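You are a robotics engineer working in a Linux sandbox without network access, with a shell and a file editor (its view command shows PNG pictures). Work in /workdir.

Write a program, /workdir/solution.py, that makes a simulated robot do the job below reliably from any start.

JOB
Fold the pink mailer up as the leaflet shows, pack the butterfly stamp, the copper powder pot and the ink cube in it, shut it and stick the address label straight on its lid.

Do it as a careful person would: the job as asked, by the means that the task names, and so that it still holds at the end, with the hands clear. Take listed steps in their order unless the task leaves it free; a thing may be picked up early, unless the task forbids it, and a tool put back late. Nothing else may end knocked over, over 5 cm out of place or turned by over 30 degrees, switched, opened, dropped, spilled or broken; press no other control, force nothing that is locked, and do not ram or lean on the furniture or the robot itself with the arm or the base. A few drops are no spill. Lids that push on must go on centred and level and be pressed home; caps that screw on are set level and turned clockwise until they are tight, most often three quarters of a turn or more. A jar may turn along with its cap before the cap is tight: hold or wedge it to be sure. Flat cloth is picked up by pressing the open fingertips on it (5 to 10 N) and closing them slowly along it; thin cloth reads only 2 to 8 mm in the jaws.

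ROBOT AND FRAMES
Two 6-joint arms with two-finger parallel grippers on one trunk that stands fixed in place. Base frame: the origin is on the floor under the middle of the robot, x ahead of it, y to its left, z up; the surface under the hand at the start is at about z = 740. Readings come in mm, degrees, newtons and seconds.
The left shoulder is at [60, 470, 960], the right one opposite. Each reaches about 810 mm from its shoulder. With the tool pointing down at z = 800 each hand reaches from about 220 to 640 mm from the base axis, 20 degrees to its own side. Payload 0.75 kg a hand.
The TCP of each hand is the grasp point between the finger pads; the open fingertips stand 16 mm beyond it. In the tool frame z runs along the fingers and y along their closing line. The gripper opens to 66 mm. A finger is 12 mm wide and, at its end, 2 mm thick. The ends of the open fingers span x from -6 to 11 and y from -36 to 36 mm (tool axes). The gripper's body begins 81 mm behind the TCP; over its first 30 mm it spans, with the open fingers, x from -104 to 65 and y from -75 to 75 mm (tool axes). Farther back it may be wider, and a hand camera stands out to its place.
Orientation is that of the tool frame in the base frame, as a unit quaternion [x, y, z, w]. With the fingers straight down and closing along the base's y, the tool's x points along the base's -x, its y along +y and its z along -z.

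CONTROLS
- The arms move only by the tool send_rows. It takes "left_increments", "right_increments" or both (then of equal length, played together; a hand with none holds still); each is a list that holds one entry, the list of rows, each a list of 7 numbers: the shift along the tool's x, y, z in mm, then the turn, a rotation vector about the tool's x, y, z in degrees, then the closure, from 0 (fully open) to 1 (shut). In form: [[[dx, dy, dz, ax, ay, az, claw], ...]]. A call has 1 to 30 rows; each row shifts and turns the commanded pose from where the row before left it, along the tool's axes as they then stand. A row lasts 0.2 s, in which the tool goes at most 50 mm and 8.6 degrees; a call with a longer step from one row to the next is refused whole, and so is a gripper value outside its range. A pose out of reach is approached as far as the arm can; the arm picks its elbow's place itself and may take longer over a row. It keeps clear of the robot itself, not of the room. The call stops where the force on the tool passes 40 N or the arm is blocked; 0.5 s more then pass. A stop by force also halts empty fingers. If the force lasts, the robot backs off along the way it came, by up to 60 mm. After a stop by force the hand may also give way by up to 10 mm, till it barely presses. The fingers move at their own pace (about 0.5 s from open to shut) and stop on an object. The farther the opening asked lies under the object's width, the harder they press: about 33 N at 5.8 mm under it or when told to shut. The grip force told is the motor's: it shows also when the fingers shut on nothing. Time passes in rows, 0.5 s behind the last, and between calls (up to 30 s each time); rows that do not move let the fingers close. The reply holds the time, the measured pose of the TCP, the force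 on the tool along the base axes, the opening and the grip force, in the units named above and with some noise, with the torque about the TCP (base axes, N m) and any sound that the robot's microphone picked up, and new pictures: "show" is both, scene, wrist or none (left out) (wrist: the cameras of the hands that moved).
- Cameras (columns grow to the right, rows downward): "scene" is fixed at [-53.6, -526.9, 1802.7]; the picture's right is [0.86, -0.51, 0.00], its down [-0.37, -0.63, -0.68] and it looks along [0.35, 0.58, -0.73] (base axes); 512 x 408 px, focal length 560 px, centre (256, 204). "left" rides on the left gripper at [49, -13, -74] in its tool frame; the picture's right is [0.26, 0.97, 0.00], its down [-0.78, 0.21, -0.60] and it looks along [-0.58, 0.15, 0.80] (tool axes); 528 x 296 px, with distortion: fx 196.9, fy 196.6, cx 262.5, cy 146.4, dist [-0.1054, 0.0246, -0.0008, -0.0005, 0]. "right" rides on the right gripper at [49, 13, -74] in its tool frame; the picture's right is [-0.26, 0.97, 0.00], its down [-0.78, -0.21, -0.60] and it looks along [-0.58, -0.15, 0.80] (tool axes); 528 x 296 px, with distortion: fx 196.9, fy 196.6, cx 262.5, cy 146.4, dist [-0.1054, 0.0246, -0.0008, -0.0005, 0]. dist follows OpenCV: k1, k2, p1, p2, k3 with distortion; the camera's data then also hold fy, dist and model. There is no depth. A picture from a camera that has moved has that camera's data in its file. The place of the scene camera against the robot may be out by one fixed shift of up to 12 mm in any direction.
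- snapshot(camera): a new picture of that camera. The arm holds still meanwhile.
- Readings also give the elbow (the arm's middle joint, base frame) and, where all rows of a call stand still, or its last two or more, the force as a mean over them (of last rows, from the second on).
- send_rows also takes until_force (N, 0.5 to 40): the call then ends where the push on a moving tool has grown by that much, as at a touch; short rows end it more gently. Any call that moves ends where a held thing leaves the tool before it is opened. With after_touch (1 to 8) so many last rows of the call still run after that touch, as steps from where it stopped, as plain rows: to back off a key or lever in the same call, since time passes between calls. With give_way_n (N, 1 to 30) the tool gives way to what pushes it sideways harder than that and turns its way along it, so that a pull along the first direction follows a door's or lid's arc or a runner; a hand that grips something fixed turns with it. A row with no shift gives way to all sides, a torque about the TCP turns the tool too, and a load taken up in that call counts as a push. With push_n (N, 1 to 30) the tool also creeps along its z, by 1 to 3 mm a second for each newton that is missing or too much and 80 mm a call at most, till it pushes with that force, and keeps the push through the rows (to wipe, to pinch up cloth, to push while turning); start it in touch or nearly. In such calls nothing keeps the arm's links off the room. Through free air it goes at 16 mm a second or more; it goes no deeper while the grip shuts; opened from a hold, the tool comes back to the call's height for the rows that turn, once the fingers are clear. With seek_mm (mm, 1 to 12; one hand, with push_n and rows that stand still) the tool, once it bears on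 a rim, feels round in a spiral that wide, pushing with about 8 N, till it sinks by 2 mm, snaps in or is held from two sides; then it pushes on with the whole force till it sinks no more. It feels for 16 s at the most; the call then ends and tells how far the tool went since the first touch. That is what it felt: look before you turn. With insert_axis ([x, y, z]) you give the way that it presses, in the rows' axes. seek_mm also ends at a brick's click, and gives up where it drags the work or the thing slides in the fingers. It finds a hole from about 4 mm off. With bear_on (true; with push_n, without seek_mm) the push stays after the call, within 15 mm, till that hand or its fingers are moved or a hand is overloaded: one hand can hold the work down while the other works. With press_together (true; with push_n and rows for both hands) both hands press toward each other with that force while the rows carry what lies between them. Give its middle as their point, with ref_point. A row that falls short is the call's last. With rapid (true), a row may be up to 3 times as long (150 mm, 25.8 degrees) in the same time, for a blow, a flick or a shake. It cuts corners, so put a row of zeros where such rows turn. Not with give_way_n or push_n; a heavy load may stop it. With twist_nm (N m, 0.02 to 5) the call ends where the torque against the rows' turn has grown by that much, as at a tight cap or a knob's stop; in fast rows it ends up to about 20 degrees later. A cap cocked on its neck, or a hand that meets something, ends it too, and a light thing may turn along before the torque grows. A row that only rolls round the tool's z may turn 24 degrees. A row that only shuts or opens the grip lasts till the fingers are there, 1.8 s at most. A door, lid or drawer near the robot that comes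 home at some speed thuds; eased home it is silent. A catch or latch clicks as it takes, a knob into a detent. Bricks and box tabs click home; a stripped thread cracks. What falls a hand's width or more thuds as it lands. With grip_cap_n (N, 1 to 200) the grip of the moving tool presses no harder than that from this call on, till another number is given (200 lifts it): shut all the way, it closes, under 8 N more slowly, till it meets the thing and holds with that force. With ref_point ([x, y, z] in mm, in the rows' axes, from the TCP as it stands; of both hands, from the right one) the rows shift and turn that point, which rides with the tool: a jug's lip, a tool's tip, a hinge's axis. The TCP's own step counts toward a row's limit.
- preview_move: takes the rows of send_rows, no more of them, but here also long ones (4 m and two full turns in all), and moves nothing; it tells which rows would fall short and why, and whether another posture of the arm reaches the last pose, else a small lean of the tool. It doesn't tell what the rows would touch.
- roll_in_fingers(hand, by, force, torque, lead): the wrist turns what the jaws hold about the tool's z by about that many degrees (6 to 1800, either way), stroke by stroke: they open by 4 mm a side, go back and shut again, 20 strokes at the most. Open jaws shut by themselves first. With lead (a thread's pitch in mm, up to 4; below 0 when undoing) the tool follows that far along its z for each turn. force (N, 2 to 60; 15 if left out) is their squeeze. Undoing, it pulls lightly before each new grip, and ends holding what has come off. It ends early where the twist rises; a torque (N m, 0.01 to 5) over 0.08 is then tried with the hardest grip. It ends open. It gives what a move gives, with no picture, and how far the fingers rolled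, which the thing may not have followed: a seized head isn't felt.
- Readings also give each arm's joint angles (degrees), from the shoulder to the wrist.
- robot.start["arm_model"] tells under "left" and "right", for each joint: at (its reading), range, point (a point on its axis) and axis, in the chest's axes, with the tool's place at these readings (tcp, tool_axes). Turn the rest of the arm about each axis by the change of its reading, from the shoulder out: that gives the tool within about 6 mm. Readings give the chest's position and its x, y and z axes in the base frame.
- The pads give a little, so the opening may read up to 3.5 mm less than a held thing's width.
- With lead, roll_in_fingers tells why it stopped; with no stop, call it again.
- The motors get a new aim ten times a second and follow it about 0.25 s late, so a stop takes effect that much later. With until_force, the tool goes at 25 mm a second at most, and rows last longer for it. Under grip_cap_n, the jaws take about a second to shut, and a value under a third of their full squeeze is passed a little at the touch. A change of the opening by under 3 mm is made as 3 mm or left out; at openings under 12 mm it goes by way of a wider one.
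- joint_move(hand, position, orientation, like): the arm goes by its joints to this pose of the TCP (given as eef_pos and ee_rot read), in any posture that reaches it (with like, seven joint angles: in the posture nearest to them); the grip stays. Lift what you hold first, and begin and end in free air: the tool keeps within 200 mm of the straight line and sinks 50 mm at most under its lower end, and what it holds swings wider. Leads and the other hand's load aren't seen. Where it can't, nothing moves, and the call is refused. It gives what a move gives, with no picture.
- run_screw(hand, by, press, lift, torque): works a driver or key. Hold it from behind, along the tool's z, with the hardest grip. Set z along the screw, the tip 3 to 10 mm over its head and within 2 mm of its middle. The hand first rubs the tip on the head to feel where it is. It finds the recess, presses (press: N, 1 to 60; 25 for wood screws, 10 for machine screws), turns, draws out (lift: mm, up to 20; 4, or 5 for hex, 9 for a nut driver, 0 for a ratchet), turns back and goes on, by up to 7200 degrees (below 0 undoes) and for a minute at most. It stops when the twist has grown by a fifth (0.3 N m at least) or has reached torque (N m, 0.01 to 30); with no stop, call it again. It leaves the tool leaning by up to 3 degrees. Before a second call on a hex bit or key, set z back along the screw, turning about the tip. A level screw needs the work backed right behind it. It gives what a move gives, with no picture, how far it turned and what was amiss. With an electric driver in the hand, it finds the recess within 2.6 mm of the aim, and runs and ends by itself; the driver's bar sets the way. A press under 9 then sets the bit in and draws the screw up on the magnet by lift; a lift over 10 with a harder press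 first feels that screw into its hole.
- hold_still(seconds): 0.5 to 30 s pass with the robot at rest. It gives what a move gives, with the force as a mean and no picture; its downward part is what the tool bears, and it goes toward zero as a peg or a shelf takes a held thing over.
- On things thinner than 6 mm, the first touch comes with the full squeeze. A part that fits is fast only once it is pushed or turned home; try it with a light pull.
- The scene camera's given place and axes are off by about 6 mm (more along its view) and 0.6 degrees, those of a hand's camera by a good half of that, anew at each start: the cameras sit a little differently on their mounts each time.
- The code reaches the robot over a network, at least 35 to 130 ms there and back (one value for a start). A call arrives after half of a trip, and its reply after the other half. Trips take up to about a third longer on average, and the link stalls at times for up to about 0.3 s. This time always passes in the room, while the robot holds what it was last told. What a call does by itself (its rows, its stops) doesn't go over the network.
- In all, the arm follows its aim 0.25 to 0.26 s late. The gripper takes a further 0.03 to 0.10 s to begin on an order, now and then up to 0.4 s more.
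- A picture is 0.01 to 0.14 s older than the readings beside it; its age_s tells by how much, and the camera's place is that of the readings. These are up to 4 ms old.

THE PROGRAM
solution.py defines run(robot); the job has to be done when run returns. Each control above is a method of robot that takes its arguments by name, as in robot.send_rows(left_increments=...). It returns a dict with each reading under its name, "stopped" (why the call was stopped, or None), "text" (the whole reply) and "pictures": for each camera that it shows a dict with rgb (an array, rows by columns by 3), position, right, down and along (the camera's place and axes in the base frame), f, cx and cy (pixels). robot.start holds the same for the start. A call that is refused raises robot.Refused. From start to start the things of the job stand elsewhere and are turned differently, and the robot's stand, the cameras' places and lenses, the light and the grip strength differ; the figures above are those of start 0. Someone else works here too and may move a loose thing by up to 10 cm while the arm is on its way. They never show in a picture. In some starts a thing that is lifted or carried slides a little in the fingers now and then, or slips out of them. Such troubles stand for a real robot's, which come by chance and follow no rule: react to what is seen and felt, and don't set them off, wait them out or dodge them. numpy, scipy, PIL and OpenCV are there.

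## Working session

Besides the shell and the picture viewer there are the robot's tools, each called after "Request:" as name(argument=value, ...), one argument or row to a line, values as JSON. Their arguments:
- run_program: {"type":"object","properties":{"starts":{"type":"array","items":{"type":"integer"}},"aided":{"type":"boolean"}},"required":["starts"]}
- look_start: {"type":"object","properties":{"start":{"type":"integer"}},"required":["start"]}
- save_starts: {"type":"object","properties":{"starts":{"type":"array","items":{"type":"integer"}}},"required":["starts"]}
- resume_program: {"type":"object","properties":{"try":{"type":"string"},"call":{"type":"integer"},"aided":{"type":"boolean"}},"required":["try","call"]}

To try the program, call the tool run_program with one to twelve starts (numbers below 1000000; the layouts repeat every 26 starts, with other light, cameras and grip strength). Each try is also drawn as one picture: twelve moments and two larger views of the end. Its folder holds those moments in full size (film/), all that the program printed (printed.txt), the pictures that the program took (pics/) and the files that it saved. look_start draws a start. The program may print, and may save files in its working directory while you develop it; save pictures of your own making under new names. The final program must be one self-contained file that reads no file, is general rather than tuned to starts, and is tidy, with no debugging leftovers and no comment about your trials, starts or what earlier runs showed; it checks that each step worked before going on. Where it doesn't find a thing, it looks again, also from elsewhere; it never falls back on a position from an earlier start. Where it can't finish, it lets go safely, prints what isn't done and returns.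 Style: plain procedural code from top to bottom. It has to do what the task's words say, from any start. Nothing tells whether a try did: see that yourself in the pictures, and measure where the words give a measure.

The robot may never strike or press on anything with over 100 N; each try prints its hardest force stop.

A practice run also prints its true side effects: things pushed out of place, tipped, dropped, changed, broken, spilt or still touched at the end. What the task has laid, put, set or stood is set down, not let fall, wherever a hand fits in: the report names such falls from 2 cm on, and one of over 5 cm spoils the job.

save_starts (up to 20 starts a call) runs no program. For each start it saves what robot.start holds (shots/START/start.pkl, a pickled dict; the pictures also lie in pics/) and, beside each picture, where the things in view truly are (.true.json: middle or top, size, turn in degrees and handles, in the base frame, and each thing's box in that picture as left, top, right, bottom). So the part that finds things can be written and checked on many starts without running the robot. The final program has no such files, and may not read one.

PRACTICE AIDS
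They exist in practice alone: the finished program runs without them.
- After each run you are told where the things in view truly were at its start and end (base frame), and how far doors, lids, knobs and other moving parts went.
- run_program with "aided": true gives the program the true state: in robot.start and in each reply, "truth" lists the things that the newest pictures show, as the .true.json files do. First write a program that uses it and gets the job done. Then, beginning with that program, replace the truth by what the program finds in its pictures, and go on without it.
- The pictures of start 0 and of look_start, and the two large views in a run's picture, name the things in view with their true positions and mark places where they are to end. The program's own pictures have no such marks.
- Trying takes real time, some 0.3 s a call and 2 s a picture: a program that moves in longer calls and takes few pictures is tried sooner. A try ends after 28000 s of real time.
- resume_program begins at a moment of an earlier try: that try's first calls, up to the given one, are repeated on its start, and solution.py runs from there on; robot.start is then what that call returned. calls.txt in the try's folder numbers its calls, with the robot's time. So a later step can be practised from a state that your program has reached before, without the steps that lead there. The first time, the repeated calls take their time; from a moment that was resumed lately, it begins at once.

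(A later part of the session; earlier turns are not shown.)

```bash
cd /workdir && cat dev/lib.py
```

```text
import re

import numpy as np
import cv2
from scipy.spatial import cKDTree
from scipy.spatial.transform import Rotation

HANDS = ('left', 'right')
SIDE = {'left': -1, 'right': 1}
JOINTS = [0, 1, 3, 4, 5, 6]
TABLE = 740.0
CARD = 2.8
TIP = np.array([4.0, 0.0, 16.0])
UP = np.array([0.0, 0.0, 1.0])
STIFFNESS = np.array([137, 210, 315, 51, 106, 20]) * 1000.0
S = {}


def rotv(v):
    a = float(np.sqrt(v[0] * v[0] + v[1] * v[1] + v[2] * v[2]))
    if a < 1e-12:
        return np.eye(3)
    x, y, z = v[0] / a, v[1] / a, v[2] / a
    c, s = np.cos(a), np.sin(a)
    k = 1 - c
    return np.array([[c + x * x * k, x * y * k - z * s, x * z * k + y * s],
                     [x * y * k + z * s, c + y * y * k, y * z * k - x * s],
                     [x * z * k - y * s, y * z * k + x * s, c + z * z * k]])


def logr(R):
    return Rotation.from_matrix(R).as_rotvec()


def Rx(a):
    return rotv([np.radians(a), 0, 0])


def Ry(a):
    return rotv([0, np.radians(a), 0])


def Rz(a):
    return rotv([0, 0, np.radians(a)])


def unit(v):
    v = np.asarray(v, float)
    return v / max(np.linalg.norm(v), 1e-9)


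def square(M):
    U, _, V = np.linalg.svd(np.asarray(M, float))
    return U @ V


def fk(arm, q, full=False):
    R, t, P, A = np.eye(3), np.zeros(3), [], []
    for i in range(6):
        p, a = R @ arm['point'][i] + t, R @ arm['axis'][i]
        P.append(p)
        A.append(a)
        Q = rotv(a * (q[i] - arm['at'][i]))
        R, t = Q @ R, Q @ (t - p) + p
    p, R = R @ arm['tcp'] + t, R @ arm['axes']
    return (p, R, np.array(P), np.array(A)) if full else (p, R)


def ik(arm, p, R, q):
    q = np.array(q, float)
    for _ in range(60):
        p0, R0, P, A = fk(arm, q, True)
        e = np.r_[p - p0, 200 * logr(R @ R0.T)]
        if np.linalg.norm(e) < 0.03:
            break
        J = np.vstack([np.cross(A, p0 - P).T, 200 * A.T])
        d = np.linalg.solve(J.T @ J + 10 * np.eye(6), J.T @ e)
        q = np.clip(q + d * min(1, 0.3 / np.abs(d).max()), arm['range'][:, 0], arm['range'][:, 1])
    return q, np.linalg.norm(e)


def friction(arm, q):
    p, _, P, _ = fk(arm, q, True)
    reach = np.linalg.norm((P[4] - P[1])[:2]) + 0.3 * np.linalg.norm((p - P[1])[:2])
    return np.radians([0.19, 0.0015 * reach - 0.02, 0.43, 0.14, 0.24, 0.21])


def take(reply):
    S['reply'] = reply
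    extra = [x for x in reply.get('text', '').split('\n') if x.split(':')[0] not in reply and 'allow a turn' not in x and 'picture' not in x]
    if extra:
        print('TEXT', str(extra)[:300])
    for h in HANDS:
        arm = S[h]
        p, R = np.array(reply[h + '_eef_pos']), Rotation.from_quat(reply[h + '_ee_rot']).as_matrix()
        arm['read'] = (p, R)
        arm['q'] = ik(arm, p, R, np.radians(np.array(reply[h + '_joint angles'])[JOINTS]))[0]
        arm['width'] = reply[h + '_gripper_width']
    return reply


def setup(robot):
    S.clear()
    S['robot'], S['fold'] = robot, {}
    start = robot.start
    chest = np.array([0, 0, 960.0])
    for h in HANDS:
        m = start['arm_model'][h]
        axis = np.array(m['axis'])[JOINTS]
        S[h] = dict(at=np.radians(np.array(m['at'])[JOINTS]), range=np.radians(np.array(m['range'])[JOINTS]),
                    point=np.array(m['point'])[JOINTS] + chest, axis=axis / np.linalg.norm(axis, axis=1)[:, None],
                    tcp=np.array(m['tcp']) + chest, axes=square(np.array(m['tool_axes']).T),
                    zero=np.zeros(6), mount=np.zeros(6), bias=np.zeros(6), way=np.zeros(6), push=np.zeros(3), claw=0.0)
    take(start)
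    for h in HANDS:
        arm = S[h]
        arm['cmd'], arm['aim'] = arm['read'], arm['q'].copy()
        arm['claw'] = float(np.clip(1 - arm['width'] / 66, 0, 1))


def where(h, point=TIP):
    p, R = fk(S[h], S[h]['q'] + S[h]['zero'])
    return p + R @ point, R


def aimed(h, point=TIP):
    p, R = fk(S[h], S[h]['aim'] + S[h]['zero'])
    return p + R @ point, R


def hand_axes(az, tilt, roll=0.0):
    """Tool leaning `tilt` from plumb, tip toward azimuth `az`; roll 0 has the camera below the fingers."""
    return Rz(az) @ Ry(-tilt) @ np.diag([-1.0, 1, -1]) @ Rz(roll)


class Failed(Exception):
    pass


def toe(R, width=66.0):
    """The inner edge of the lower fingertip, in the tool's frame."""
    return TIP - [0, np.sign(R[2, 1]) * width / 2, 0]


def key(p, R, width=None, push=(0, 0, 0), finger=0):
    """A pose with the opening and the force wanted there. p places the middle of the tips, or the lower (1) or upper (-1) tip."""
    if finger:
        p = p - R @ (toe(R, finger * width) - TIP)
    return np.asarray(p, float), R, width, np.asarray(push, float)


def sample(h, keys, step, turn):
    """Rows of joint angles, force and closure along the keys."""
    arm = S[h]
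    p, R = aimed(h)
    ps, Rs, rest, ts = [p], [R], [np.r_[arm['push'], arm['claw']]], [0.0]
    for p, R, width, push in keys:
        rest.append(np.r_[push, rest[-1][3] if width is None else 1 - width / 66])
        ts.append(ts[-1] + max(np.linalg.norm(p - ps[-1]) / step, np.degrees(np.linalg.norm(logr(Rs[-1].T @ R))) / turn,
                               np.linalg.norm(push - rest[-2][:3]) / 2.5, 1e-6))
        ps.append(p)
        Rs.append(R)
    n = int(np.ceil(ts[-1]))
    marks = list(np.linspace(0, ts[-1], n + 1)[1:])
    if n > 2 and step > 8:
        marks[-1:] = [marks[-1] - 0.45, marks[-1] - 0.15, marks[-1] - 0.04, marks[-1]]
    q, path = arm['aim'] + arm['zero'], []
    for t in marks:
        i = int(np.clip(np.searchsorted(ts, t), 1, len(ts) - 1))
        f = (t - ts[i - 1]) / (ts[i] - ts[i - 1])
        R = Rs[i - 1] @ rotv(f * logr(Rs[i - 1].T @ Rs[i]))
        q, miss = ik(arm, ps[i - 1] + f * (ps[i] - ps[i - 1]) - R @ TIP, R, q)
        if miss > 1 or q[2] < np.radians(20):
            raise Failed('the %s hand cannot reach %s %s' % (h, np.round(ps[i]), np.degrees(q).round()))
        path.append(np.r_[q - arm['zero'], rest[i - 1] + f * (rest[i] - rest[i - 1])])
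    return path


def wind_up(arm, q, push):
    """How far the soft joints must be led beyond q for the fingertips to exert that force."""
    p, R, P, A = fk(arm, q, True)
    return np.cross(A, p + R @ TIP - P) @ push / STIFFNESS


def goals_for(h, path):
    """Commanded poses along a path, with each joint's friction and the wanted force fed forward."""
    arm = S[h]
    goals, last = [], arm['aim'] + wind_up(arm, arm['aim'], arm['push'])
    for row in path:
        q = row[:6] + wind_up(arm, row[:6], row[6:9])
        arm['way'] = np.clip(arm['way'] + np.degrees(q - last) / 0.05, -1, 1)
        lead = arm['bias'] + arm['way'] * friction(arm, row[:6])
        claw = float(np.clip(row[9], 0, 1))
        if not goals:
            goals.append(fk(arm, last + lead) + (claw,))
        goals.append(fk(arm, q + lead) + (claw,))
        arm['aim'], arm['push'], arm['claw'], last = row[:6].copy(), row[6:9].copy(), claw, q
    return goals


def rows_to(h, p, R, claw):
    """Rows that take the commanded pose to a goal."""
    p0, R0 = S[h]['cmd']
    rv = logr(R0.T @ R)
    n = int(max(1, np.ceil(np.linalg.norm(p - p0) / 49), np.ceil(np.degrees(np.linalg.norm(rv)) / 8.5)))
    S[h]['cmd'] = (p, R)
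    return [[float(x) for x in np.r_[(R0 @ rotv(rv * i / n)).T @ (p - p0) / n, np.degrees(rv) / n, claw]] for i in range(n)]


def play(paths, free=False, show='none', **options):
    """Send paths of one or both hands, all of one length. A move through free air teaches the joints' bias."""
    before = {h: S[h]['q'].copy() for h in paths}
    goals = {h: goals_for(h, path) for h, path in paths.items()}
    k, n = 0, max(len(path) for path in paths.values())
    while k <= n:
        rows, index = {h: [] for h in paths}, []
        while k <= n and len(index) < 27:
            group = {h: rows_to(h, *goals[h][k]) for h in paths}
            m = max(len(g) for g in group.values())
            for h, g in group.items():
                rows[h] += g + [[0.0] * 6 + g[-1][6:]] * (m - len(g))
            index += [k] * m
            k += 1
        reply = take(S['robot'].send_rows(show=show if k > n else 'none', **options,
                                          **{h + '_increments': [r] for h, r in rows.items()}))
        if reply['stopped']:
            print('STOP', reply['stopped'])
            for h in paths:
                S[h]['cmd'] = S[h]['read']
            row = re.search(r'row (\d+)', reply['stopped'])
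            if S.get('carrying') or not row or 'left the tool' not in reply['stopped']:
                for h in paths:
                    S[h].update(aim=S[h]['q'].copy(), way=np.zeros(6), push=np.zeros(3))
                raise Failed(reply['stopped'])
            k = index[int(row.group(1)) - 1]
    if free:
        for h in paths:
            arm = S[h]
            sliding = (np.abs(arm['way']) > 0.99) & ((arm['q'] - before[h]) * arm['way'] > np.radians(0.1))
            error = arm['aim'] - arm['q']
            arm['bias'] += np.where(sliding, 0.8 * error, 0)
            arm['aim'] = np.where(sliding, arm['aim'] - 0.8 * error, arm['aim'])
    return reply


def glide(h, keys, step=5.0, turn=5.0, **options):
    return play({h: sample(h, keys, step, turn)}, **options)


def other(h):
    return HANDS[1 - HANDS.index(h)]


def posture(h, p, R):
    """Joint angles for a pose, elbow up and wrist bent down."""
    arm = S[h]
    d = p - 216 * R[:, 2] - arm['point'][1]
    seed = np.array([SIDE[h] * np.arctan2(d[1], d[0]), 0.4, 1.6, 0, 1.0, 0])
    seed[5] = np.dot(logr(fk(arm, seed)[1].T @ R), [0, 0, 1]) * np.dot(fk(arm, seed, True)[3][5], fk(arm, seed)[1][:, 2])
    loose = dict(arm, range=arm['range'] * [[1], [1], [1], [1], [1], [3]])
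    q, miss = ik(loose, p - R @ TIP, R, seed)
    q[5] = (q[5] + np.pi) % (2 * np.pi) - np.pi
    if miss > 1 or q[2] < np.radians(20) or abs(q[5]) > np.radians(171):
        raise Failed('the %s hand cannot reach %s %s' % (h, np.round(p), np.degrees(q)))
    return q


def travel(h, goal, **options):
    """Go through free air to a key, the tips on the straight line, the wrist turning by its joints."""
    arm = S[h]
    p, R, width, _ = goal
    q0, q1, p0 = arm['aim'] + arm['zero'], posture(h, p, R), aimed(h)[0]
    n = int(np.ceil(max(np.linalg.norm(p - p0) / 35, np.degrees(np.abs(q1 - q0).max()) / 7, 1)))
    path = []
    for t in np.r_[np.arange(1, n), n - 0.45, n - 0.15, n - 0.04, n] / n:
        q = q0 + t * (q1 - q0)
        Q = fk(arm, q)[1]
        line, miss = ik(arm, p0 + t * (p - p0) - Q @ TIP, Q, q)
        q = line if miss < 1 and np.abs(line - q).max() < 0.5 else q
        path.append(np.r_[q - arm['zero'], 0, 0, 0, arm['claw'] if width is None else 1 - width / 66])
    return play({h: path}, True, **options)


def settle(h, goal, tolerance=1.5, tries=2):
    """Glide through free air to a key and correct what the joints fall short."""
    arm = S[h]
    glide(h, [goal], 15, 7, free=True)
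    for _ in range(tries):
        if np.linalg.norm(where(h)[0] - goal[0]) < tolerance:
            break
        error = arm['aim'] - arm['q']
        arm['bias'] += 0.5 * error
        arm['aim'] = arm['aim'] - 0.5 * error
        glide(h, [goal], 4, 2, free=True)


def descend(h, goal, height=110.0):
    """Travel to a place above a key and come down on it."""
    travel(h, (np.r_[goal[0][:2], max(TABLE + height, goal[0][2] + 20)],) + goal[1:])
    settle(h, goal)


def rise(h, height=110.0):
    p, R = aimed(h)
    glide(h, [key(p, R), key([p[0], p[1], max(p[2], TABLE + height)], R)], 15, free=True)


def grip(h, width, **options):
    S[h]['claw'] = 1 - width / 66
    return take(S['robot'].send_rows(**{h + '_increments': [[[0.0] * 6 + [float(S[h]['claw'])]] * 2]}, **options))


# ---------------------------------------------------------------- vision
HALF = [(0, 252.7), (54, 252.7), (62.2, 249.6), (68, 244.6), (71.6, 238.2), (73.1, 231), (73.2, 205.9), (78.2, 205.9),
        (78.2, 198.9), (121.8, 183.7), (121.8, 150.1), (113.9, 136.4), (105.7, 124.9), (97.5, 116.4), (88, 109.7),
        (79, 106.7), (79, 105.3), (86, 105.3), (86, 103.3), (108.5, 101.5), (133.2, 87.2), (133.2, 58.6), (129.6, 54.4),
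        (130, 53.2), (142.9, 53.2), (142.9, 49.5), (200.3, 46.2), (200.3, 9.2), (203.1, 7.2)]
HALF += [(x, -y) for x, y in HALF[:16:-1]] + [(11, -105.3), (9.5, -99.6), (5.5, -95.6), (0, -94.1)]


def edge_points(poly, step):
    P, N = [], []
    for a, b in zip(poly, poly[1:]):
        L = np.linalg.norm(b - a)
        n = max(1, int(L / step))
        P += [a + (b - a) * (i + 0.5) / n for i in range(n)]
        N += [[(a - b)[1] / L, (b - a)[0] / L]] * n
    return np.array(P), np.array(N)


BLANK = np.array(HALF + [(-x, y) for x, y in HALF[-2::-1]], float)
RIM, RIM_NORMAL = edge_points(BLANK, 0.5)
RIM_TREE = cKDTree(RIM)


def cam_pose(pic):
    return np.array(pic['position'], float), square(np.array([pic['right'], pic['down'], pic['along']]).T)


def project(pic, q):
    z = np.maximum(q[..., 2], 1e-3)
    x, y = q[..., 0] / z, q[..., 1] / z
    if 'dist' in pic:
        k1, k2, p1, p2, _ = pic['dist']
        r2 = np.minimum(x * x + y * y, 6)
        k = 1 + k1 * r2 + k2 * r2 * r2
        x, y = x * k + 2 * p1 * x * y + p2 * (r2 + 2 * x * x), y * k + p1 * (r2 + 2 * y * y) + 2 * p2 * x * y
    return np.stack([pic['f'] * x + pic['cx'], pic.get('fy', pic['f']) * y + pic['cy']], -1)


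def rays(pic, uv):
    uv = np.asarray(uv, float).reshape(-1, 2)
    x = xd = (uv[:, 0] - pic['cx']) / pic['f']
    y = yd = (uv[:, 1] - pic['cy']) / pic.get('fy', pic['f'])
    if 'dist' in pic:
        k1, k2, p1, p2, _ = pic['dist']
        for _ in range(20):
            r2 = x * x + y * y
            k = 1 + k1 * r2 + k2 * r2 * r2
            x, y = (xd - 2 * p1 * x * y - p2 * (r2 + 2 * x * x)) / k, (yd - p1 * (r2 + 2 * y * y) - 2 * p2 * x * y) / k
    return np.stack([x, y, np.ones_like(x)], -1)


def dark_mask(rgb):
    v = cv2.GaussianBlur(rgb.max(-1).astype(np.float32), (0, 0), 0.7)
    return cv2.morphologyEx((v < 0.42 * np.percentile(v, 85)).astype(np.uint8), cv2.MORPH_OPEN, np.ones((5, 5)))


def pink_mask(rgb):
    L = np.log(cv2.GaussianBlur(rgb.astype(np.float32), (0, 0), 0.7) + 6)
    k = L[..., 2] + 0.6 * L[..., 0] - 1.6 * L[..., 1]
    v = rgb.max(-1)
    lit = v > 0.42 * np.percentile(v, 85)
    level = np.median(k[lit & (k > np.percentile(k[lit], 97) - 0.15)])
    return cv2.morphologyEx(((k > level - 0.2) & lit).astype(np.uint8), cv2.MORPH_OPEN, np.ones((3, 3)))


def pink_edge(rgb):
    f = rgb.astype(np.float32)
    lin = f[..., 2] + 0.45 * f[..., 0] - 1.45 * f[..., 1]
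    m = pink_mask(rgb)
    dark = cv2.dilate(dark_mask(rgb), np.ones((9, 9)))
    core = cv2.erode(m, np.ones((5, 5))).astype(np.float32)
    near = cv2.dilate(m, np.ones((7, 7))) > 0
    rest = (~near & (dark == 0)).astype(np.float32)
    level = sum(cv2.GaussianBlur(lin * w, (0, 0), 4) / (cv2.GaussianBlur(w, (0, 0), 4) + 1e-6) for w in (core, rest)) / 2
    a = np.where(core > 0, 5, np.where(near, cv2.GaussianBlur(lin, (0, 0), 0.6) - level, -5)).astype(np.float32)
    big = (cv2.resize(a, None, fx=4, fy=4, interpolation=cv2.INTER_LINEAR) > 0).astype(np.uint8)
    lines = [c[:, 0] for c in cv2.findContours(big, cv2.RETR_EXTERNAL, cv2.CHAIN_APPROX_NONE)[0] if cv2.contourArea(c) > 1000]
    if not lines:
        return np.zeros((0, 2))
    uv = (np.vstack(lines)[::8] + 0.5) / 4
    i = uv.astype(int)
    H, W = m.shape
    return uv[(dark[i[:, 1], i[:, 0]] == 0) & (uv[:, 0] > 3) & (uv[:, 0] < W - 3) & (uv[:, 1] > 3) & (uv[:, 1] < H - 3)]


def view(h):
    """The newest picture of a hand's camera with the arm's readings."""
    pic = dict(S['reply']['pictures'][h])
    c, C = cam_pose(pic)
    p, R = S[h]['read']
    pic.update(hand=h, q=S[h]['q'].copy(), seat=(R.T @ (c - p), R.T @ C), width=S[h]['width'])
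    return pic


def camera(pic, zero=None, mount=None):
    arm = S[pic['hand']]
    zero = arm['zero'] if zero is None else zero
    mount = arm['mount'] if mount is None else mount
    p, R = fk(arm, pic['q'] + zero)
    return p + R @ (pic['seat'][0] + mount[:3]), R @ rotv(mount[3:]) @ pic['seat'][1]


def on_blank(pic, c, C, place):
    D = pic['rays'] @ C.T
    t = (TABLE + CARD - c[2]) / np.minimum(D[:, 2], -1e-2)
    P = (c + D * t[:, None] - [place[0], place[1], 0]) @ Rz(place[2])
    return P[:, :2], t * np.linalg.norm(pic['rays'], axis=1) / pic['f']


def fit_camera(pic, place):
    """Pose of the camera from the outline of the flat blank, and its information matrix."""
    c, C = camera(pic)
    x = np.zeros(6)
    W = np.diag([15.0 ** -2] * 3 + [0.08 ** -2] * 3)
    steps = np.diag([1e-2] * 3 + [1e-4] * 3)
    for scale in (14, 12, 10, 8, 6, 4, 3, 2, 2, 1.5, 1, 1, 1, 1):
        P, px = on_blank(pic, c + x[:3], rotv(x[3:]) @ C, place)
        d, j = RIM_TREE.query(P)
        r = ((P - RIM[j]) * RIM_NORMAL[j]).sum(1) / px
        J = np.stack([((on_blank(pic, c + (x + e)[:3], rotv((x + e)[3:]) @ C, place)[0] - P) * RIM_NORMAL[j]).sum(1) / px / e.max()
                      for e in steps], 1)
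        w = 1 / (1 + (d / px / scale) ** 2) ** 2 / scale ** 2 / 2
        H = J.T @ (J * w[:, None])
        x -= np.linalg.solve(H + W, J.T @ (w * r) + W @ x)
    return c + x[:3], rotv(x[3:]) @ C, H, int(np.sum(d / px < 1))


def calibrate(pics, place):
    """Joint zeros, camera mounts and the blank's place from pictures of the flat blank."""
    from scipy.optimize import least_squares
    seen = []
    for pic in pics:
        pic['rays'] = rays(pic, pink_edge(pic['rgb']))
        c, C, H, count = fit_camera(pic, place)
        noise = np.linalg.inv(H + 1e-6 * np.eye(6)) + np.diag([0.6 ** 2] * 3 + [0.003 ** 2] * 3)
        if count > 80:
            seen.append((pic, c, C, np.linalg.cholesky(np.linalg.inv(noise)).T))
    origin = np.array([place[0], place[1], 0])
    spread = np.r_[np.tile(np.r_[np.radians([1, 0.6, 0.6, 2.5, 2.5, 2.5]), [4] * 3, np.radians([0.3] * 3)], 2), 30, 30, 5]

    def misfit(x):
        x = x * spread
        out = []
        for pic, c, C, L in seen:
            k = 12 * HANDS.index(pic['hand'])
            c1, C1 = camera(pic, x[k:k + 6], x[k + 6:k + 12])
            Y = Rz(x[26])
            out.append(L @ np.r_[c1 - (Y @ (c - origin) + origin + [x[24], x[25], 0]), logr(C1 @ (Y @ C).T)])
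        for k, h in enumerate(HANDS):
            if 'finger' in S[h]:
                out.append((x[12 * k + 6:12 * k + 9] - S[h]['finger']) / 0.5)
        return np.r_[np.concatenate(out), x / spread]

    fit = least_squares(misfit, np.zeros(27), loss='soft_l1', f_scale=2.0, diff_step=None)
    x = fit.x * spread
    for k, h in enumerate(HANDS):
        S[h]['zero'], S[h]['mount'] = x[12 * k:12 * k + 6], x[12 * k + 6:12 * k + 12]
        print(h, np.degrees(S[h]['zero']).round(2), S[h]['mount'][:3].round(1), np.degrees(S[h]['mount'][3:]).round(2))
    print('calibrated on', len(seen), 'of', len(pics), 'chi', np.sqrt(2 * fit.cost / len(fit.fun)).round(2))
    return np.array(place) + x[24:]


def at(u, v, z=0.0):
    place = S['place']
    return np.array([place[0], place[1], TABLE]) + Rz(place[2]) @ [u, v, z]


def lean(az, tilt, roll=0.0):
    """Hand axes with the azimuth counted from the box's u."""
    return hand_axes(S['place'][2] + az, tilt, roll)


def stretch(h, tip, R):
    """How far the wrist lies from the shoulder."""
    return np.linalg.norm(tip - 216 * R[:, 2] - S[h]['point'][1])


def park(h):
    travel(h, key([300, -SIDE[h] * 400, 950.0], hand_axes(SIDE[h] * 20, 0)))


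def survey(place):
    pics = []
    for h in HANDS:
        park(h)
    o = np.array([place[0], place[1], TABLE]) + Rz(place[2]) @ [0, 60, 0]
    for h in HANDS:
        s = SIDE[h]
        for back, height, az, tilt, roll in ((120, 130, 45, 20, 45), (60, 150, 55, 15, 0), (110, 100, 70, 35, -60),
                                             (40, 120, 55, 30, -130), (20, 130, 50, 35, 60), (60, 130, 55, 25, 110)):
            d = unit((o - S[h]['point'][1]) * [1, 1, 0])
            base = np.degrees(np.arctan2(d[1], d[0]))
            p = o - back * d + height * UP
            while stretch(h, p, hand_axes(base + s * (az - 55), tilt)) > 560:
                p, tilt = p - 4 * d, tilt + 1
            travel(h, key(p, hand_axes(base + s * (az - 55), tilt, s * roll), 66), show='wrist')
            pics.append(view(h))
        park(h)
    return pics


def hand_balls(h, width):
    """The hand as balls (x, y, z, radius) in the tool's frame."""
    w, c = width / 2, 13 * SIDE[h]
    fingers = [(x, k * (w + y), z, r) for k in (-1, 1) for x, y, z, r in ((3, 7, -10, 10), (2, 11, -38, 16), (0, 10, -65, 20))]
    return np.array(fingers + [(0, -54, -102, 23), (0, 54, -102, 23), (0, -25, -104, 28), (0, 25, -104, 28), (-78, 0, -112, 30),
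                               (-45, 0, -135, 25), (50, c, -80, 16), (30, c, -100, 14), (0, 0, -140, 38), (0, 0, -190, 36)], float)


def make_panels():
    """Each panel: its parent, a point on its crease, the direction it lies in, and its outline on the flat blank."""
    def both(half):
        return half + [(-u, v) for u, v in half[::-1]]
    ear = [(84.8, 53.4), (129.6, 54.4), (133.2, 58.6), (133.2, 87.2), (108.5, 101.5), (84.8, 103.3)]
    panels = {
        'base': (None, (0, 0), (0, 1), both([(88.2, -51.5), (88.2, 51.5)])),
        'front': ('base', (0, -51.5), (0, -1), both([(84.8, -51.5), (86, -105.3), (11, -105.3), (9.5, -99.6), (5.5, -95.6), (1, -94.1)])),
        'back': ('base', (0, 51.5), (0, 1), both([(84.8, 51.5), (86, 105.0)])),
        'lid': ('back', (0, 104.6), (0, 1), both([(78.6, 104.6), (78.2, 205.4)])),
        'tuck': ('lid', (0, 204.7), (0, 1), both([(73.2, 204.7), (73.1, 231), (71.6, 238.2), (68, 244.6), (62.2, 249.6), (54, 252.7)]))}
    for h, s in SIDE.items():
        for name, parent, crease, outline in (
                ('front ear', 'front', 84.8, [(u, -v) for u, v in ear]),
                ('back ear', 'back', 84.8, ear),
                ('outer', 'base', 88.2, [(88.2, -53.2), (142.2, -53.2), (142.2, 53.2), (88.2, 53.2)]),
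                ('top', h + ' outer', 141.25, [(141.25, -49.5), (148.1, -49.2), (148.1, 49.2), (141.25, 49.5)]),
                ('inner', h + ' top', 148.1, [(148.1, -49.2), (200.3, -46.2), (200.3, -9.2), (203.1, -7.2), (203.1, 7.2),
                                              (200.3, 9.2), (200.3, 46.2), (148.1, 49.2)]),
                ('wing', 'lid', 76.8, [(76.8, 106.3), (88, 109.7), (97.5, 116.4), (105.7, 124.9), (113.9, 136.4), (121.8, 150.1),
                                       (121.8, 183.7), (76.8, 199.4)])):
            panels[h + ' ' + name] = (parent, (s * crease, 0), (s, 0), [(s * u, v) for u, v in outline])
    return panels


PANELS = make_panels()


def panel_frames(fold, place):
    """For each panel the turn and shift that take its flat (u, v, 0) to the base frame."""
    frames = {}
    for name, (parent, crease, out, _) in PANELS.items():
        if parent is None:
            frames[name] = Rz(place[2]), np.array([place[0], place[1], TABLE + CARD / 2])
        else:
            R, t = frames[parent]
            Q = rotv(np.radians(fold.get(name, 0.0)) * np.array([out[1], -out[0], 0]))
            c = np.array([crease[0], crease[1], 0])
            frames[name] = R @ Q, t + R @ (c - Q @ c)
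    return frames
```

```bash
cd /workdir && cat dev/e16.py && cat dev/dbg.py && cat b.sh
```

```text
def heading(az):
    return np.array([np.cos(np.radians(az)), np.sin(np.radians(az)), 0])

def way(az, up=0.0):
    """Unit vector in the base frame for an azimuth counted from the box's u."""
    return heading(S['place'][2] + az) * np.cos(np.radians(up)) + UP * np.sin(np.radians(up))

def arc(hinge, az, angle, radius, ahead=0.0):
    """Point on a flap's arc; az is the direction in which it folds over."""
    a = np.radians(angle)
    return at(*(np.array([hinge[0], hinge[1], radius * np.sin(a)]) + (ahead - radius * np.cos(a)) * heading(az)))

def pitched(R, angle):
    """Hand axes turned about the box's u, tip toward the lid."""
    return rotv(np.radians(angle) * way(0)) @ R

def sideways(h, tilt=30, pitch=0):
    return pitched(lean(90 + 90 * SIDE[h], tilt, 90 * SIDE[h]), pitch)

def pin(h, u, v, R, force=17, height=12):
    if S[h]['push'].any():
        rise(h, height + 2)
        settle(h, key(at(u, v, height), R, 0))
    else:
        descend(h, key(at(u, v, height), R, 0))
    glide(h, [key(at(u, v, CARD), R), key(at(u, v, CARD), R, 0, -force * UP)], 3)

def shift(h, xy):
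    p, R = aimed(h)
    glide(h, [key(p + np.r_[np.array(xy) - S['place'][:2], 0], R, None, S[h]['push'])], 4)
    S['place'][:2] = xy

def lift_edge(h, hinge, az, length, R):
    """Raise a flat flap by the friction of a finger pressed against its edge."""
    descend(h, key(arc(hinge, az, 0, length + 6) + 8 * UP, R, 66, finger=1))
    glide(h, [key(arc(hinge, az, 0, length + 6) - 2.5 * UP, R, 66, finger=1), key(arc(hinge, az, 0, length) - 2 * UP, R, 66, finger=1),
              key(arc(hinge, az, 0, length, 12), R, 66, finger=1)], 2)
    print(' touch', local(h, toe(R)), S['reply'][h + '_wrist_force'])
    glide(h, [key(arc(hinge, az, a, length, 12), R, 66, finger=1) for a in range(5, 56, 5)], 3)
    state(' lifted %s' % local(h, toe(R)), h)
    glide(h, [key(arc(hinge, az, a, length + r), R, 66, finger=1) for a, r in ((50, 14), (25, 12), (8, 8))])

def fold_ear(h):
    s = SIDE[h]
    az, hinge, length = 90 + 90 * s, (s * 84.8, 74), 48.4
    lift_edge(h, hinge, az, length, sideways(h, 8))
    keys = [key(arc(hinge, az, a, length, 4) - min(14, length * np.sin(np.radians(a)) - 6) * UP, sideways(h, 8), 66 - 36 * (a - 25) / 65, finger=1) for a in np.linspace(25, 90, 9)]
    keys += [key(arc(hinge, az, a, 34) + 2 * UP, sideways(h, 8 + 17 * (a - 90) / 90), 30, finger=1) for a in np.linspace(105, 180, 8)]
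    glide(h, keys, 6)
    glide(h, [key(arc(hinge, az, a, 34 + (180 - a) / 4), sideways(h, 25), 30, finger=1) for a in np.linspace(165, 90, 6)], 8)
    rise(h)
    S['fold'][h + ' back ear'] = 91; expect(h + ' back ear', 80)

def flaps(h):
    s = SIDE[h]
    pin(other(h), -s * 34, 42, sideways(other(h), 20)); look('pinned'); place_truth()
    fold_ear(h); pin(other(h), -s * 36, -18, sideways(other(h), 20)); look('back ear', 'scene', h); place_truth()
    lift_edge(h, (s * 148.1, -18), 90 + 90 * s, 52.2, sideways(h, 8)); rise(h); S['fold'][h + ' inner'] = 27; look('side', 'scene', h)

def s_known():
    known(); park('left'); park('right')

def s_right():
    flaps('right')

def s_left():
    rise('left'); travel('left', key(at(-200, 0, 150), sideways('left', 10)))
    flaps('left')

def ear_key(h, wall, offset, roll, width=None, down=0):
    """Key of a hand that has a back ear, its tilt being the wall's angle less `offset`."""
    a = np.radians(wall)
    p = at(SIDE[h] * 84.8, 51.5 + 26 * np.cos(a) - 20 * np.sin(a), 1.4 + 26 * np.sin(a) + 20 * np.cos(a))
    return key(p, pitched(lean(90, 0, roll), wall - offset), width, -down * UP)

def take_ear(h, wall, offset, roll):
    descend(h, ear_key(h, wall, offset, roll, 33))
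    grip(h, 0); assert 'MOCK' in globals() or S[h]['width'] > 1
    S['ear'] = [wall, offset, roll]

def turn_ear(h, wall, down):
    glide(h, [ear_key(h, a, *S['ear'][1:], 0, down) for a in np.linspace(S['ear'][0], wall, 6)[1:]], 4, 4)
    S['ear'][0] = S['fold']['back'] = wall

def let_go(h, width=26, back=60):
    p, R = aimed(h)
    glide(h, [key(p, R)])
    grip(h, width)
    glide(h, [key(p - back * R[:, 2], R)], 15)
    rise(h)

def s_raise():
    rise('right'); travel('right', key(at(150, -90, 160), lean(120, 15, -90))); look(None, 'scene', 'right'); place_truth()
    take_ear('left', 0, 8, 0); turn_ear('left', 70, 6); look('stroke 1', 'scene', 'left')
    turn_ear('left', 12, 4); let_go('left'); look('rocked', 'scene', 'left', 'right'); place_truth()

def s_front():
    h, az = 'right', 90
    R = lean(az + 15, 34, -90)
    R0 = lean(az + 15, 20, -90); travel(h, key(at(26, -112, 120), R0, 56, finger=1))
    glide(h, [key(at(26, -112, 45), R0, 56, finger=1), key(at(26, -106, 10), lean(az + 15, 26, -90), 66, finger=1), key(at(22, -78, 8), R, 66, finger=1)], 8); look('under', 'scene', h)
    S['fold']['back'] = 25
    pin('left', -10, 0, sideways('left', 33), 20, 40); look('pinned %s' % local('left'), 'scene', h); place_truth()
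    hinge = (22, -51.5)
    keys = [key(arc(hinge, az, a, min(42, 28 + a / 5), 0) + 2 * UP, lean(az + 15 + a / 4, 38 - a / 8, -90), 66 - a / 3, finger=1) for a in np.linspace(30, 102, 6)]
    glide(h, keys, 6); state('fold %s %s' % (local(h, toe(R, S[h]['width'])), local('left')), h)
    glide(h, [key(arc(hinge, az, a, r), keys[-1][1], 40, finger=1) for a, r in ((60, 46), (42, 56), (42, 70))], 8)
    S['fold']['front'] = 42; expect('front wall', 25)
    rise(h); look('front', 'scene', 'right'); place_truth()

def s_front2():
    h, hinge, az = 'right', (14, -51.5), 90
    R = sideways(h)
    travel(h, key(at(14, -108, 110), R, 0))
    pin('left', -10, 33, sideways('left', 30, 9), 20); look('pinned', 'scene', 'right'); place_truth()
    settle(h, key(at(14, -108, 20), R))
    glide(h, [key(arc(hinge, az, a, 54, -7) - 14 * UP, R) for a in (42, 55, 70, 85)]
          + [key(arc(hinge, az, a, 44, -4) + 2 * UP, R) for a in np.linspace(100, 180, 7)]); state('fold %s' % local(h), h)
    glide(h, [key(arc(hinge, az, 180, 44, -4) + 2 * UP, R, 0, -8 * UP)], 3); state('fold %s %s' % (local(h), local('left')), h)
    glide(h, [key(arc(hinge, az, a, 44 + (180 - a) / 4), R) for a in np.linspace(165, 90, 6)], 8)
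    S['fold']['front'] = 88; rise(h, 90); look('front', 'scene', 'right'); place_truth()

def front_ear(h):
    s, o = SIDE[h], other(h)
    def sweep(a, z=16):
        return key(at(s * (84.8 + 33 * np.cos(np.radians(a))), -51.5 + 33 * np.sin(np.radians(a)), z), sideways(h, np.interp(a, (20, 80), (8, 24)), np.interp(a, (20, 90, 150), (22, 0, -12))))
    R = sweep(0)[1]
    travel(h, key(at(s * 110, -106, 100), R, 0))
    pin(o, 0, -29, sideways(o, 28)); look(None, 'scene', h); place_truth(); shift(o, (385, 0))
    glide(o, [key(aimed(o)[0], sideways(o, 28, 5), 0, S[o]['push'])], 3, 3); look(' propped %s' % local(o), 'scene', h); place_truth()
    glide(h, [key(at(s * 108, -106, 70), R), key(at(s * 108, -96, 16), R)], 15, free=True)
    glide(h, [sweep(a) for a in range(-40, 36, 15)] + [sweep(a) for a in np.linspace(50, 162, 8)]); state(' sweep %s' % local(h), h)
    S['fold'][h + ' front ear'] = 85; expect(h + ' front ear', 80)
    glide(h, [sweep(135, 20), sweep(110, 45), sweep(90, 80)], 8)

def s_ears():
    rise('left', 90)
    front_ear('right'); look('ear', 'scene', 'right'); place_truth()
    rise('left'); look(None, 'scene', 'right', 'left'); place_truth()
    front_ear('left'); look('ear', 'scene', 'left'); place_truth()

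def bump(h):
    s = SIDE[h]
    R = sideways(h, 24, 15)
    descend(h, key(at(s * 45, -80, 44), R, 0))
    glide(h, [key(at(s * 45, -54, 44), R)], 3); state(' bumped', h)
    glide(h, [key(at(s * 45, -72, 48), R), key(at(s * 50, -72, 100), R)], 10); state(' free', h)

def s_bump():
    pin('right', 5, 5, sideways('right', 28)); look(None, 'scene', 'left'); place_truth()
    bump('left'); shift('right', (364, -24)); look('ready', 'scene', 'left'); place_truth()

def s_hold():
    rise('right'); look(None, 'scene', 'right', 'left'); place_truth()
    take_ear('right', 25, 44, 180); look('taken', 'scene', 'right'); turn_ear('right', 82, 11)
    look('held', 'scene', 'left'); place_truth()

def raise_side(h, v=-22):
    s = SIDE[h]
    az, hinge = 90 + 90 * s, (s * 88.2, v)
    R = sideways(h, 30, 12)
    descend(h, key(at(s * 204, v, 8), R, 66, finger=1))
    glide(h, [key(at(s * 180, v, 8), R, 66, finger=1)] + [key(arc(hinge, az, a, 88), R, 66, finger=1) for a in (15, 30)], 4); state(' raising %s' % local(h, toe(R)), h)
    glide(h, [key(arc(hinge, az, a, 88), R, 66, finger=1) for a in (45, 60, 75, 88)]); state(' raising %s' % local(h, toe(R)), h)
    glide(h, [key(arc(hinge, az, a, r), R, 66, finger=1) for a, r in ((65, 95), (48, 115), (45, 165))], 8); state(' left', h)
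    S['fold'].update({h + ' outer': 34})

def roll(h, v=-22):
    s = SIDE[h]
    def lead(x, z, tilt, w):
        return key(at(s * x, v, z), sideways(h, tilt, 20 - tilt / 6), w, finger=-1)
    descend(h, lead(176, 52, 34, 14))
    R = aimed(h)[1]
    glide(h, [lead(88.2 + 76 * np.cos(np.radians(a)), 1.4 + 76 * np.sin(np.radians(a)), 33 - (a - 45) / 8, 14 + (a - 45) / 4) for a in np.linspace(45, 108, 6)])
    state(' raised %s' % local(h, toe(R, -S[h]['width'])), h)
    for k in ((57, 60, 25, 36), (51, 45, 25, 42), (54, 28, 18, 37), (64, 16, 10, 25), (76, 11, 2, 12)):
        if k[0] == 51:
            turn_ear('right', 95, 11); look(' upright', 'scene', h)
        glide(h, [lead(*k)], 3); state(' curl %s' % local(h, toe(R, -S[h]['width'])), h)
    grip(h, 0); look('rolled', 'scene', h)
    grip(h, 33); look('opened', 'scene', h)

def s_side():
    raise_side('left'); look(None, 'scene', 'left'); place_truth()

def s_roll():
    roll('left')

def run(robot):
    staged(robot, [s_known, s_right, s_left, s_raise, s_front, s_front2, s_ears, s_bump, s_hold, s_side, s_roll])
import pickle
np.set_printoptions(precision=1, suppress=True, linewidth=200)
SHORT = {'left': 'L', 'right': 'R', 'outer wall': 'out', 'wall top': 'top', 'inner wall': 'in', 'front ear': 'fe', 'back ear': 'be', 'lid wing': 'wing', 'front wall': 'F', 'back wall': 'B', 'tuck flap': 'tuck', 'pink mailer ': '', ' ': ''}
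LOG = []
def truth(name):
    for t in S['reply'].get('truth', []):
        if t['name'] == name:
            return t
def state(tag='', cam='scene', only=None):
    if cam:
        r = S['robot'].snapshot(camera=cam)
        S['reply'] = dict(S['reply'], truth=r.get('truth', []), pictures=r['pictures'])
    out = []
    for t in S['reply'].get('truth', []):
        n = t['name']
        for a, b in SHORT.items():
            n = n.replace(a, b)
        if 'now' in t and (abs(t['now']) > 0.6):
            out.append('%s=%.0f' % (n, t['now']))
        if t['name'] == 'pink mailer':
            out.insert(0, '%s y%s t%s' % (t['centre'], t['yaw'], t['tilt']))
    print('[%.0fs]' % S['reply']['t'], tag, ' '.join(out))
def local(h, point=TIP):
    return ((where(h, point)[0] - at(0, 0, 0)) @ Rz(S['place'][2])).round(1)
def save_cal(name):
    pickle.dump({h: {k: S[h][k] for k in ('zero', 'mount')} for h in HANDS} | {'place': S['place']}, open(name, 'wb'))
    print({h: {k: S[h][k].round(5).tolist() for k in ('zero', 'mount')} for h in HANDS}, S['place'].round(2).tolist())
CAL = {389: {'left': {'zero': [-0.01353, -0.00932, 0.00402, 0.04841, -0.00209, -0.02829], 'mount': [6.9189, -3.01195, -3.08763, -0.00144, 6e-05, 0.00052]}, 'right': {'zero': [-0.00177, -0.00575, 0.00486, 0.00031, -0.00243, 0.01581], 'mount': [1.26348, 1.0121, 1.87184, -0.00334, -0.00418, 0.00018]}, 'place': [389.46, 14.67, -89.67]}}
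def known():
    c = CAL[int(truth('pink mailer')['centre'][0])]
    for h in HANDS:
        S[h].update({k: np.array(v) for k, v in c[h].items()})
    S['place'] = np.array(c['place'])

CK = None
_take = take
def take(reply):
    _take(reply)
    if 'cmd' in S['left'] and 'MOCK' not in globals():
        rec = dict(n=S['robot'].n, t=reply['t'])
        for h in HANDS:
            a = S[h]
            rec[h] = dict(q=a['q'].copy(), cmd=a['cmd'], aim=a['aim'].copy(), push=a['push'].copy(), way=a['way'].copy(), F=reply[h + '_wrist_force'], M=reply[h + '_torque'], w=a['width'],
                          off=where(h)[0] - aimed(h)[0], tip=local(h) if 'place' in S else where(h)[0])
        with open('log.pkl', 'ab') as f:
            pickle.dump(rec, f)
    return reply
class Counter:
    def __init__(s, robot, n=0):
        s.robot, s.n, s.start, s.Refused = robot, n, robot.start, robot.Refused
    def __getattr__(s, k):
        f = getattr(s.robot, k)
        def g(*a, **kw):
            s.n += 1
            return f(*a, **kw)
        return g
def staged(robot, stages, upto=None):
    first = 0
    if CK:
        import base64
        d = pickle.loads(base64.b64decode(CK))
        S.clear(); S.update(d['S']); [S[h].setdefault('push', np.zeros(3)) for h in HANDS]; first = [f.__name__ for f in stages].index(d['name']) + 1
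        S['robot'] = Counter(robot, d['n'])
    else:
        setup(Counter(robot))
    for f in stages[first:]:
        f()
        keep = {k: v for k, v in S.items() if k != 'robot'}
        keep['reply'] = {k: v for k, v in S['reply'].items() if k not in ('pictures',)}
        pickle.dump(dict(S=keep, name=f.__name__, n=S['robot'].n), open('ck_%s.pkl' % f.__name__, 'wb'))
        print('== %s done, call %d' % (f.__name__, S['robot'].n))
        if f.__name__ == upto:
            break
def look(tag, *cams):
    seen = {}
    for cam in cams or ('scene',):
        r = S['robot'].snapshot(camera=cam)
        seen.update({t['name']: t for t in r.get('truth', [])})
    S['reply'] = dict(S['reply'], truth=list(seen.values()))
    if tag is not None:
        state(tag, None)

def place_truth():
    t = truth('pink mailer')
    yaws = [t['yaw']]
    for n, k in (('right outer wall', 90), ('left outer wall', -90), ('front wall', 180)):
        w = truth('pink mailer ' + n)
        if w:
            a = np.degrees(np.arctan2(w['axis'][1], w['axis'][0])) + k
            yaws.append(t['yaw'] + (a - t['yaw'] + 90) % 180 - 90)
    if 'MOCK' not in globals():
        S['place'] = np.array([t['centre'][0] + 0.6, t['centre'][1] - 2.0, np.mean(yaws)])

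def expect(name, least):
    t = truth('pink mailer ' + name)
    if 'MOCK' in globals():
        return
    if t is None or t['now'] < least:
        look(None, 'scene', 'left', 'right')
        t = truth('pink mailer ' + name)
    if t is not None and t['now'] < least:
        raise SystemExit('%s is at %s' % (name, t['now']))
#!/bin/bash
# b.sh exp start [checkpoint] : build and check on the mock
cd /workdir; cat dev/lib.py dev/dbg.py dev/$1.py > solution.py
CKF=$3 python3 dev/mock.py ${2:-5} solution.py $V 2>&1 | tail -${T:-4}
if [ -n "$3" ]; then echo "CK = '$(base64 -w0 $3)'" >> solution.py; python3 -c "import pickle,sys; d=pickle.load(open('$3','rb')); print('resume at call', d['n'])"; fi
```

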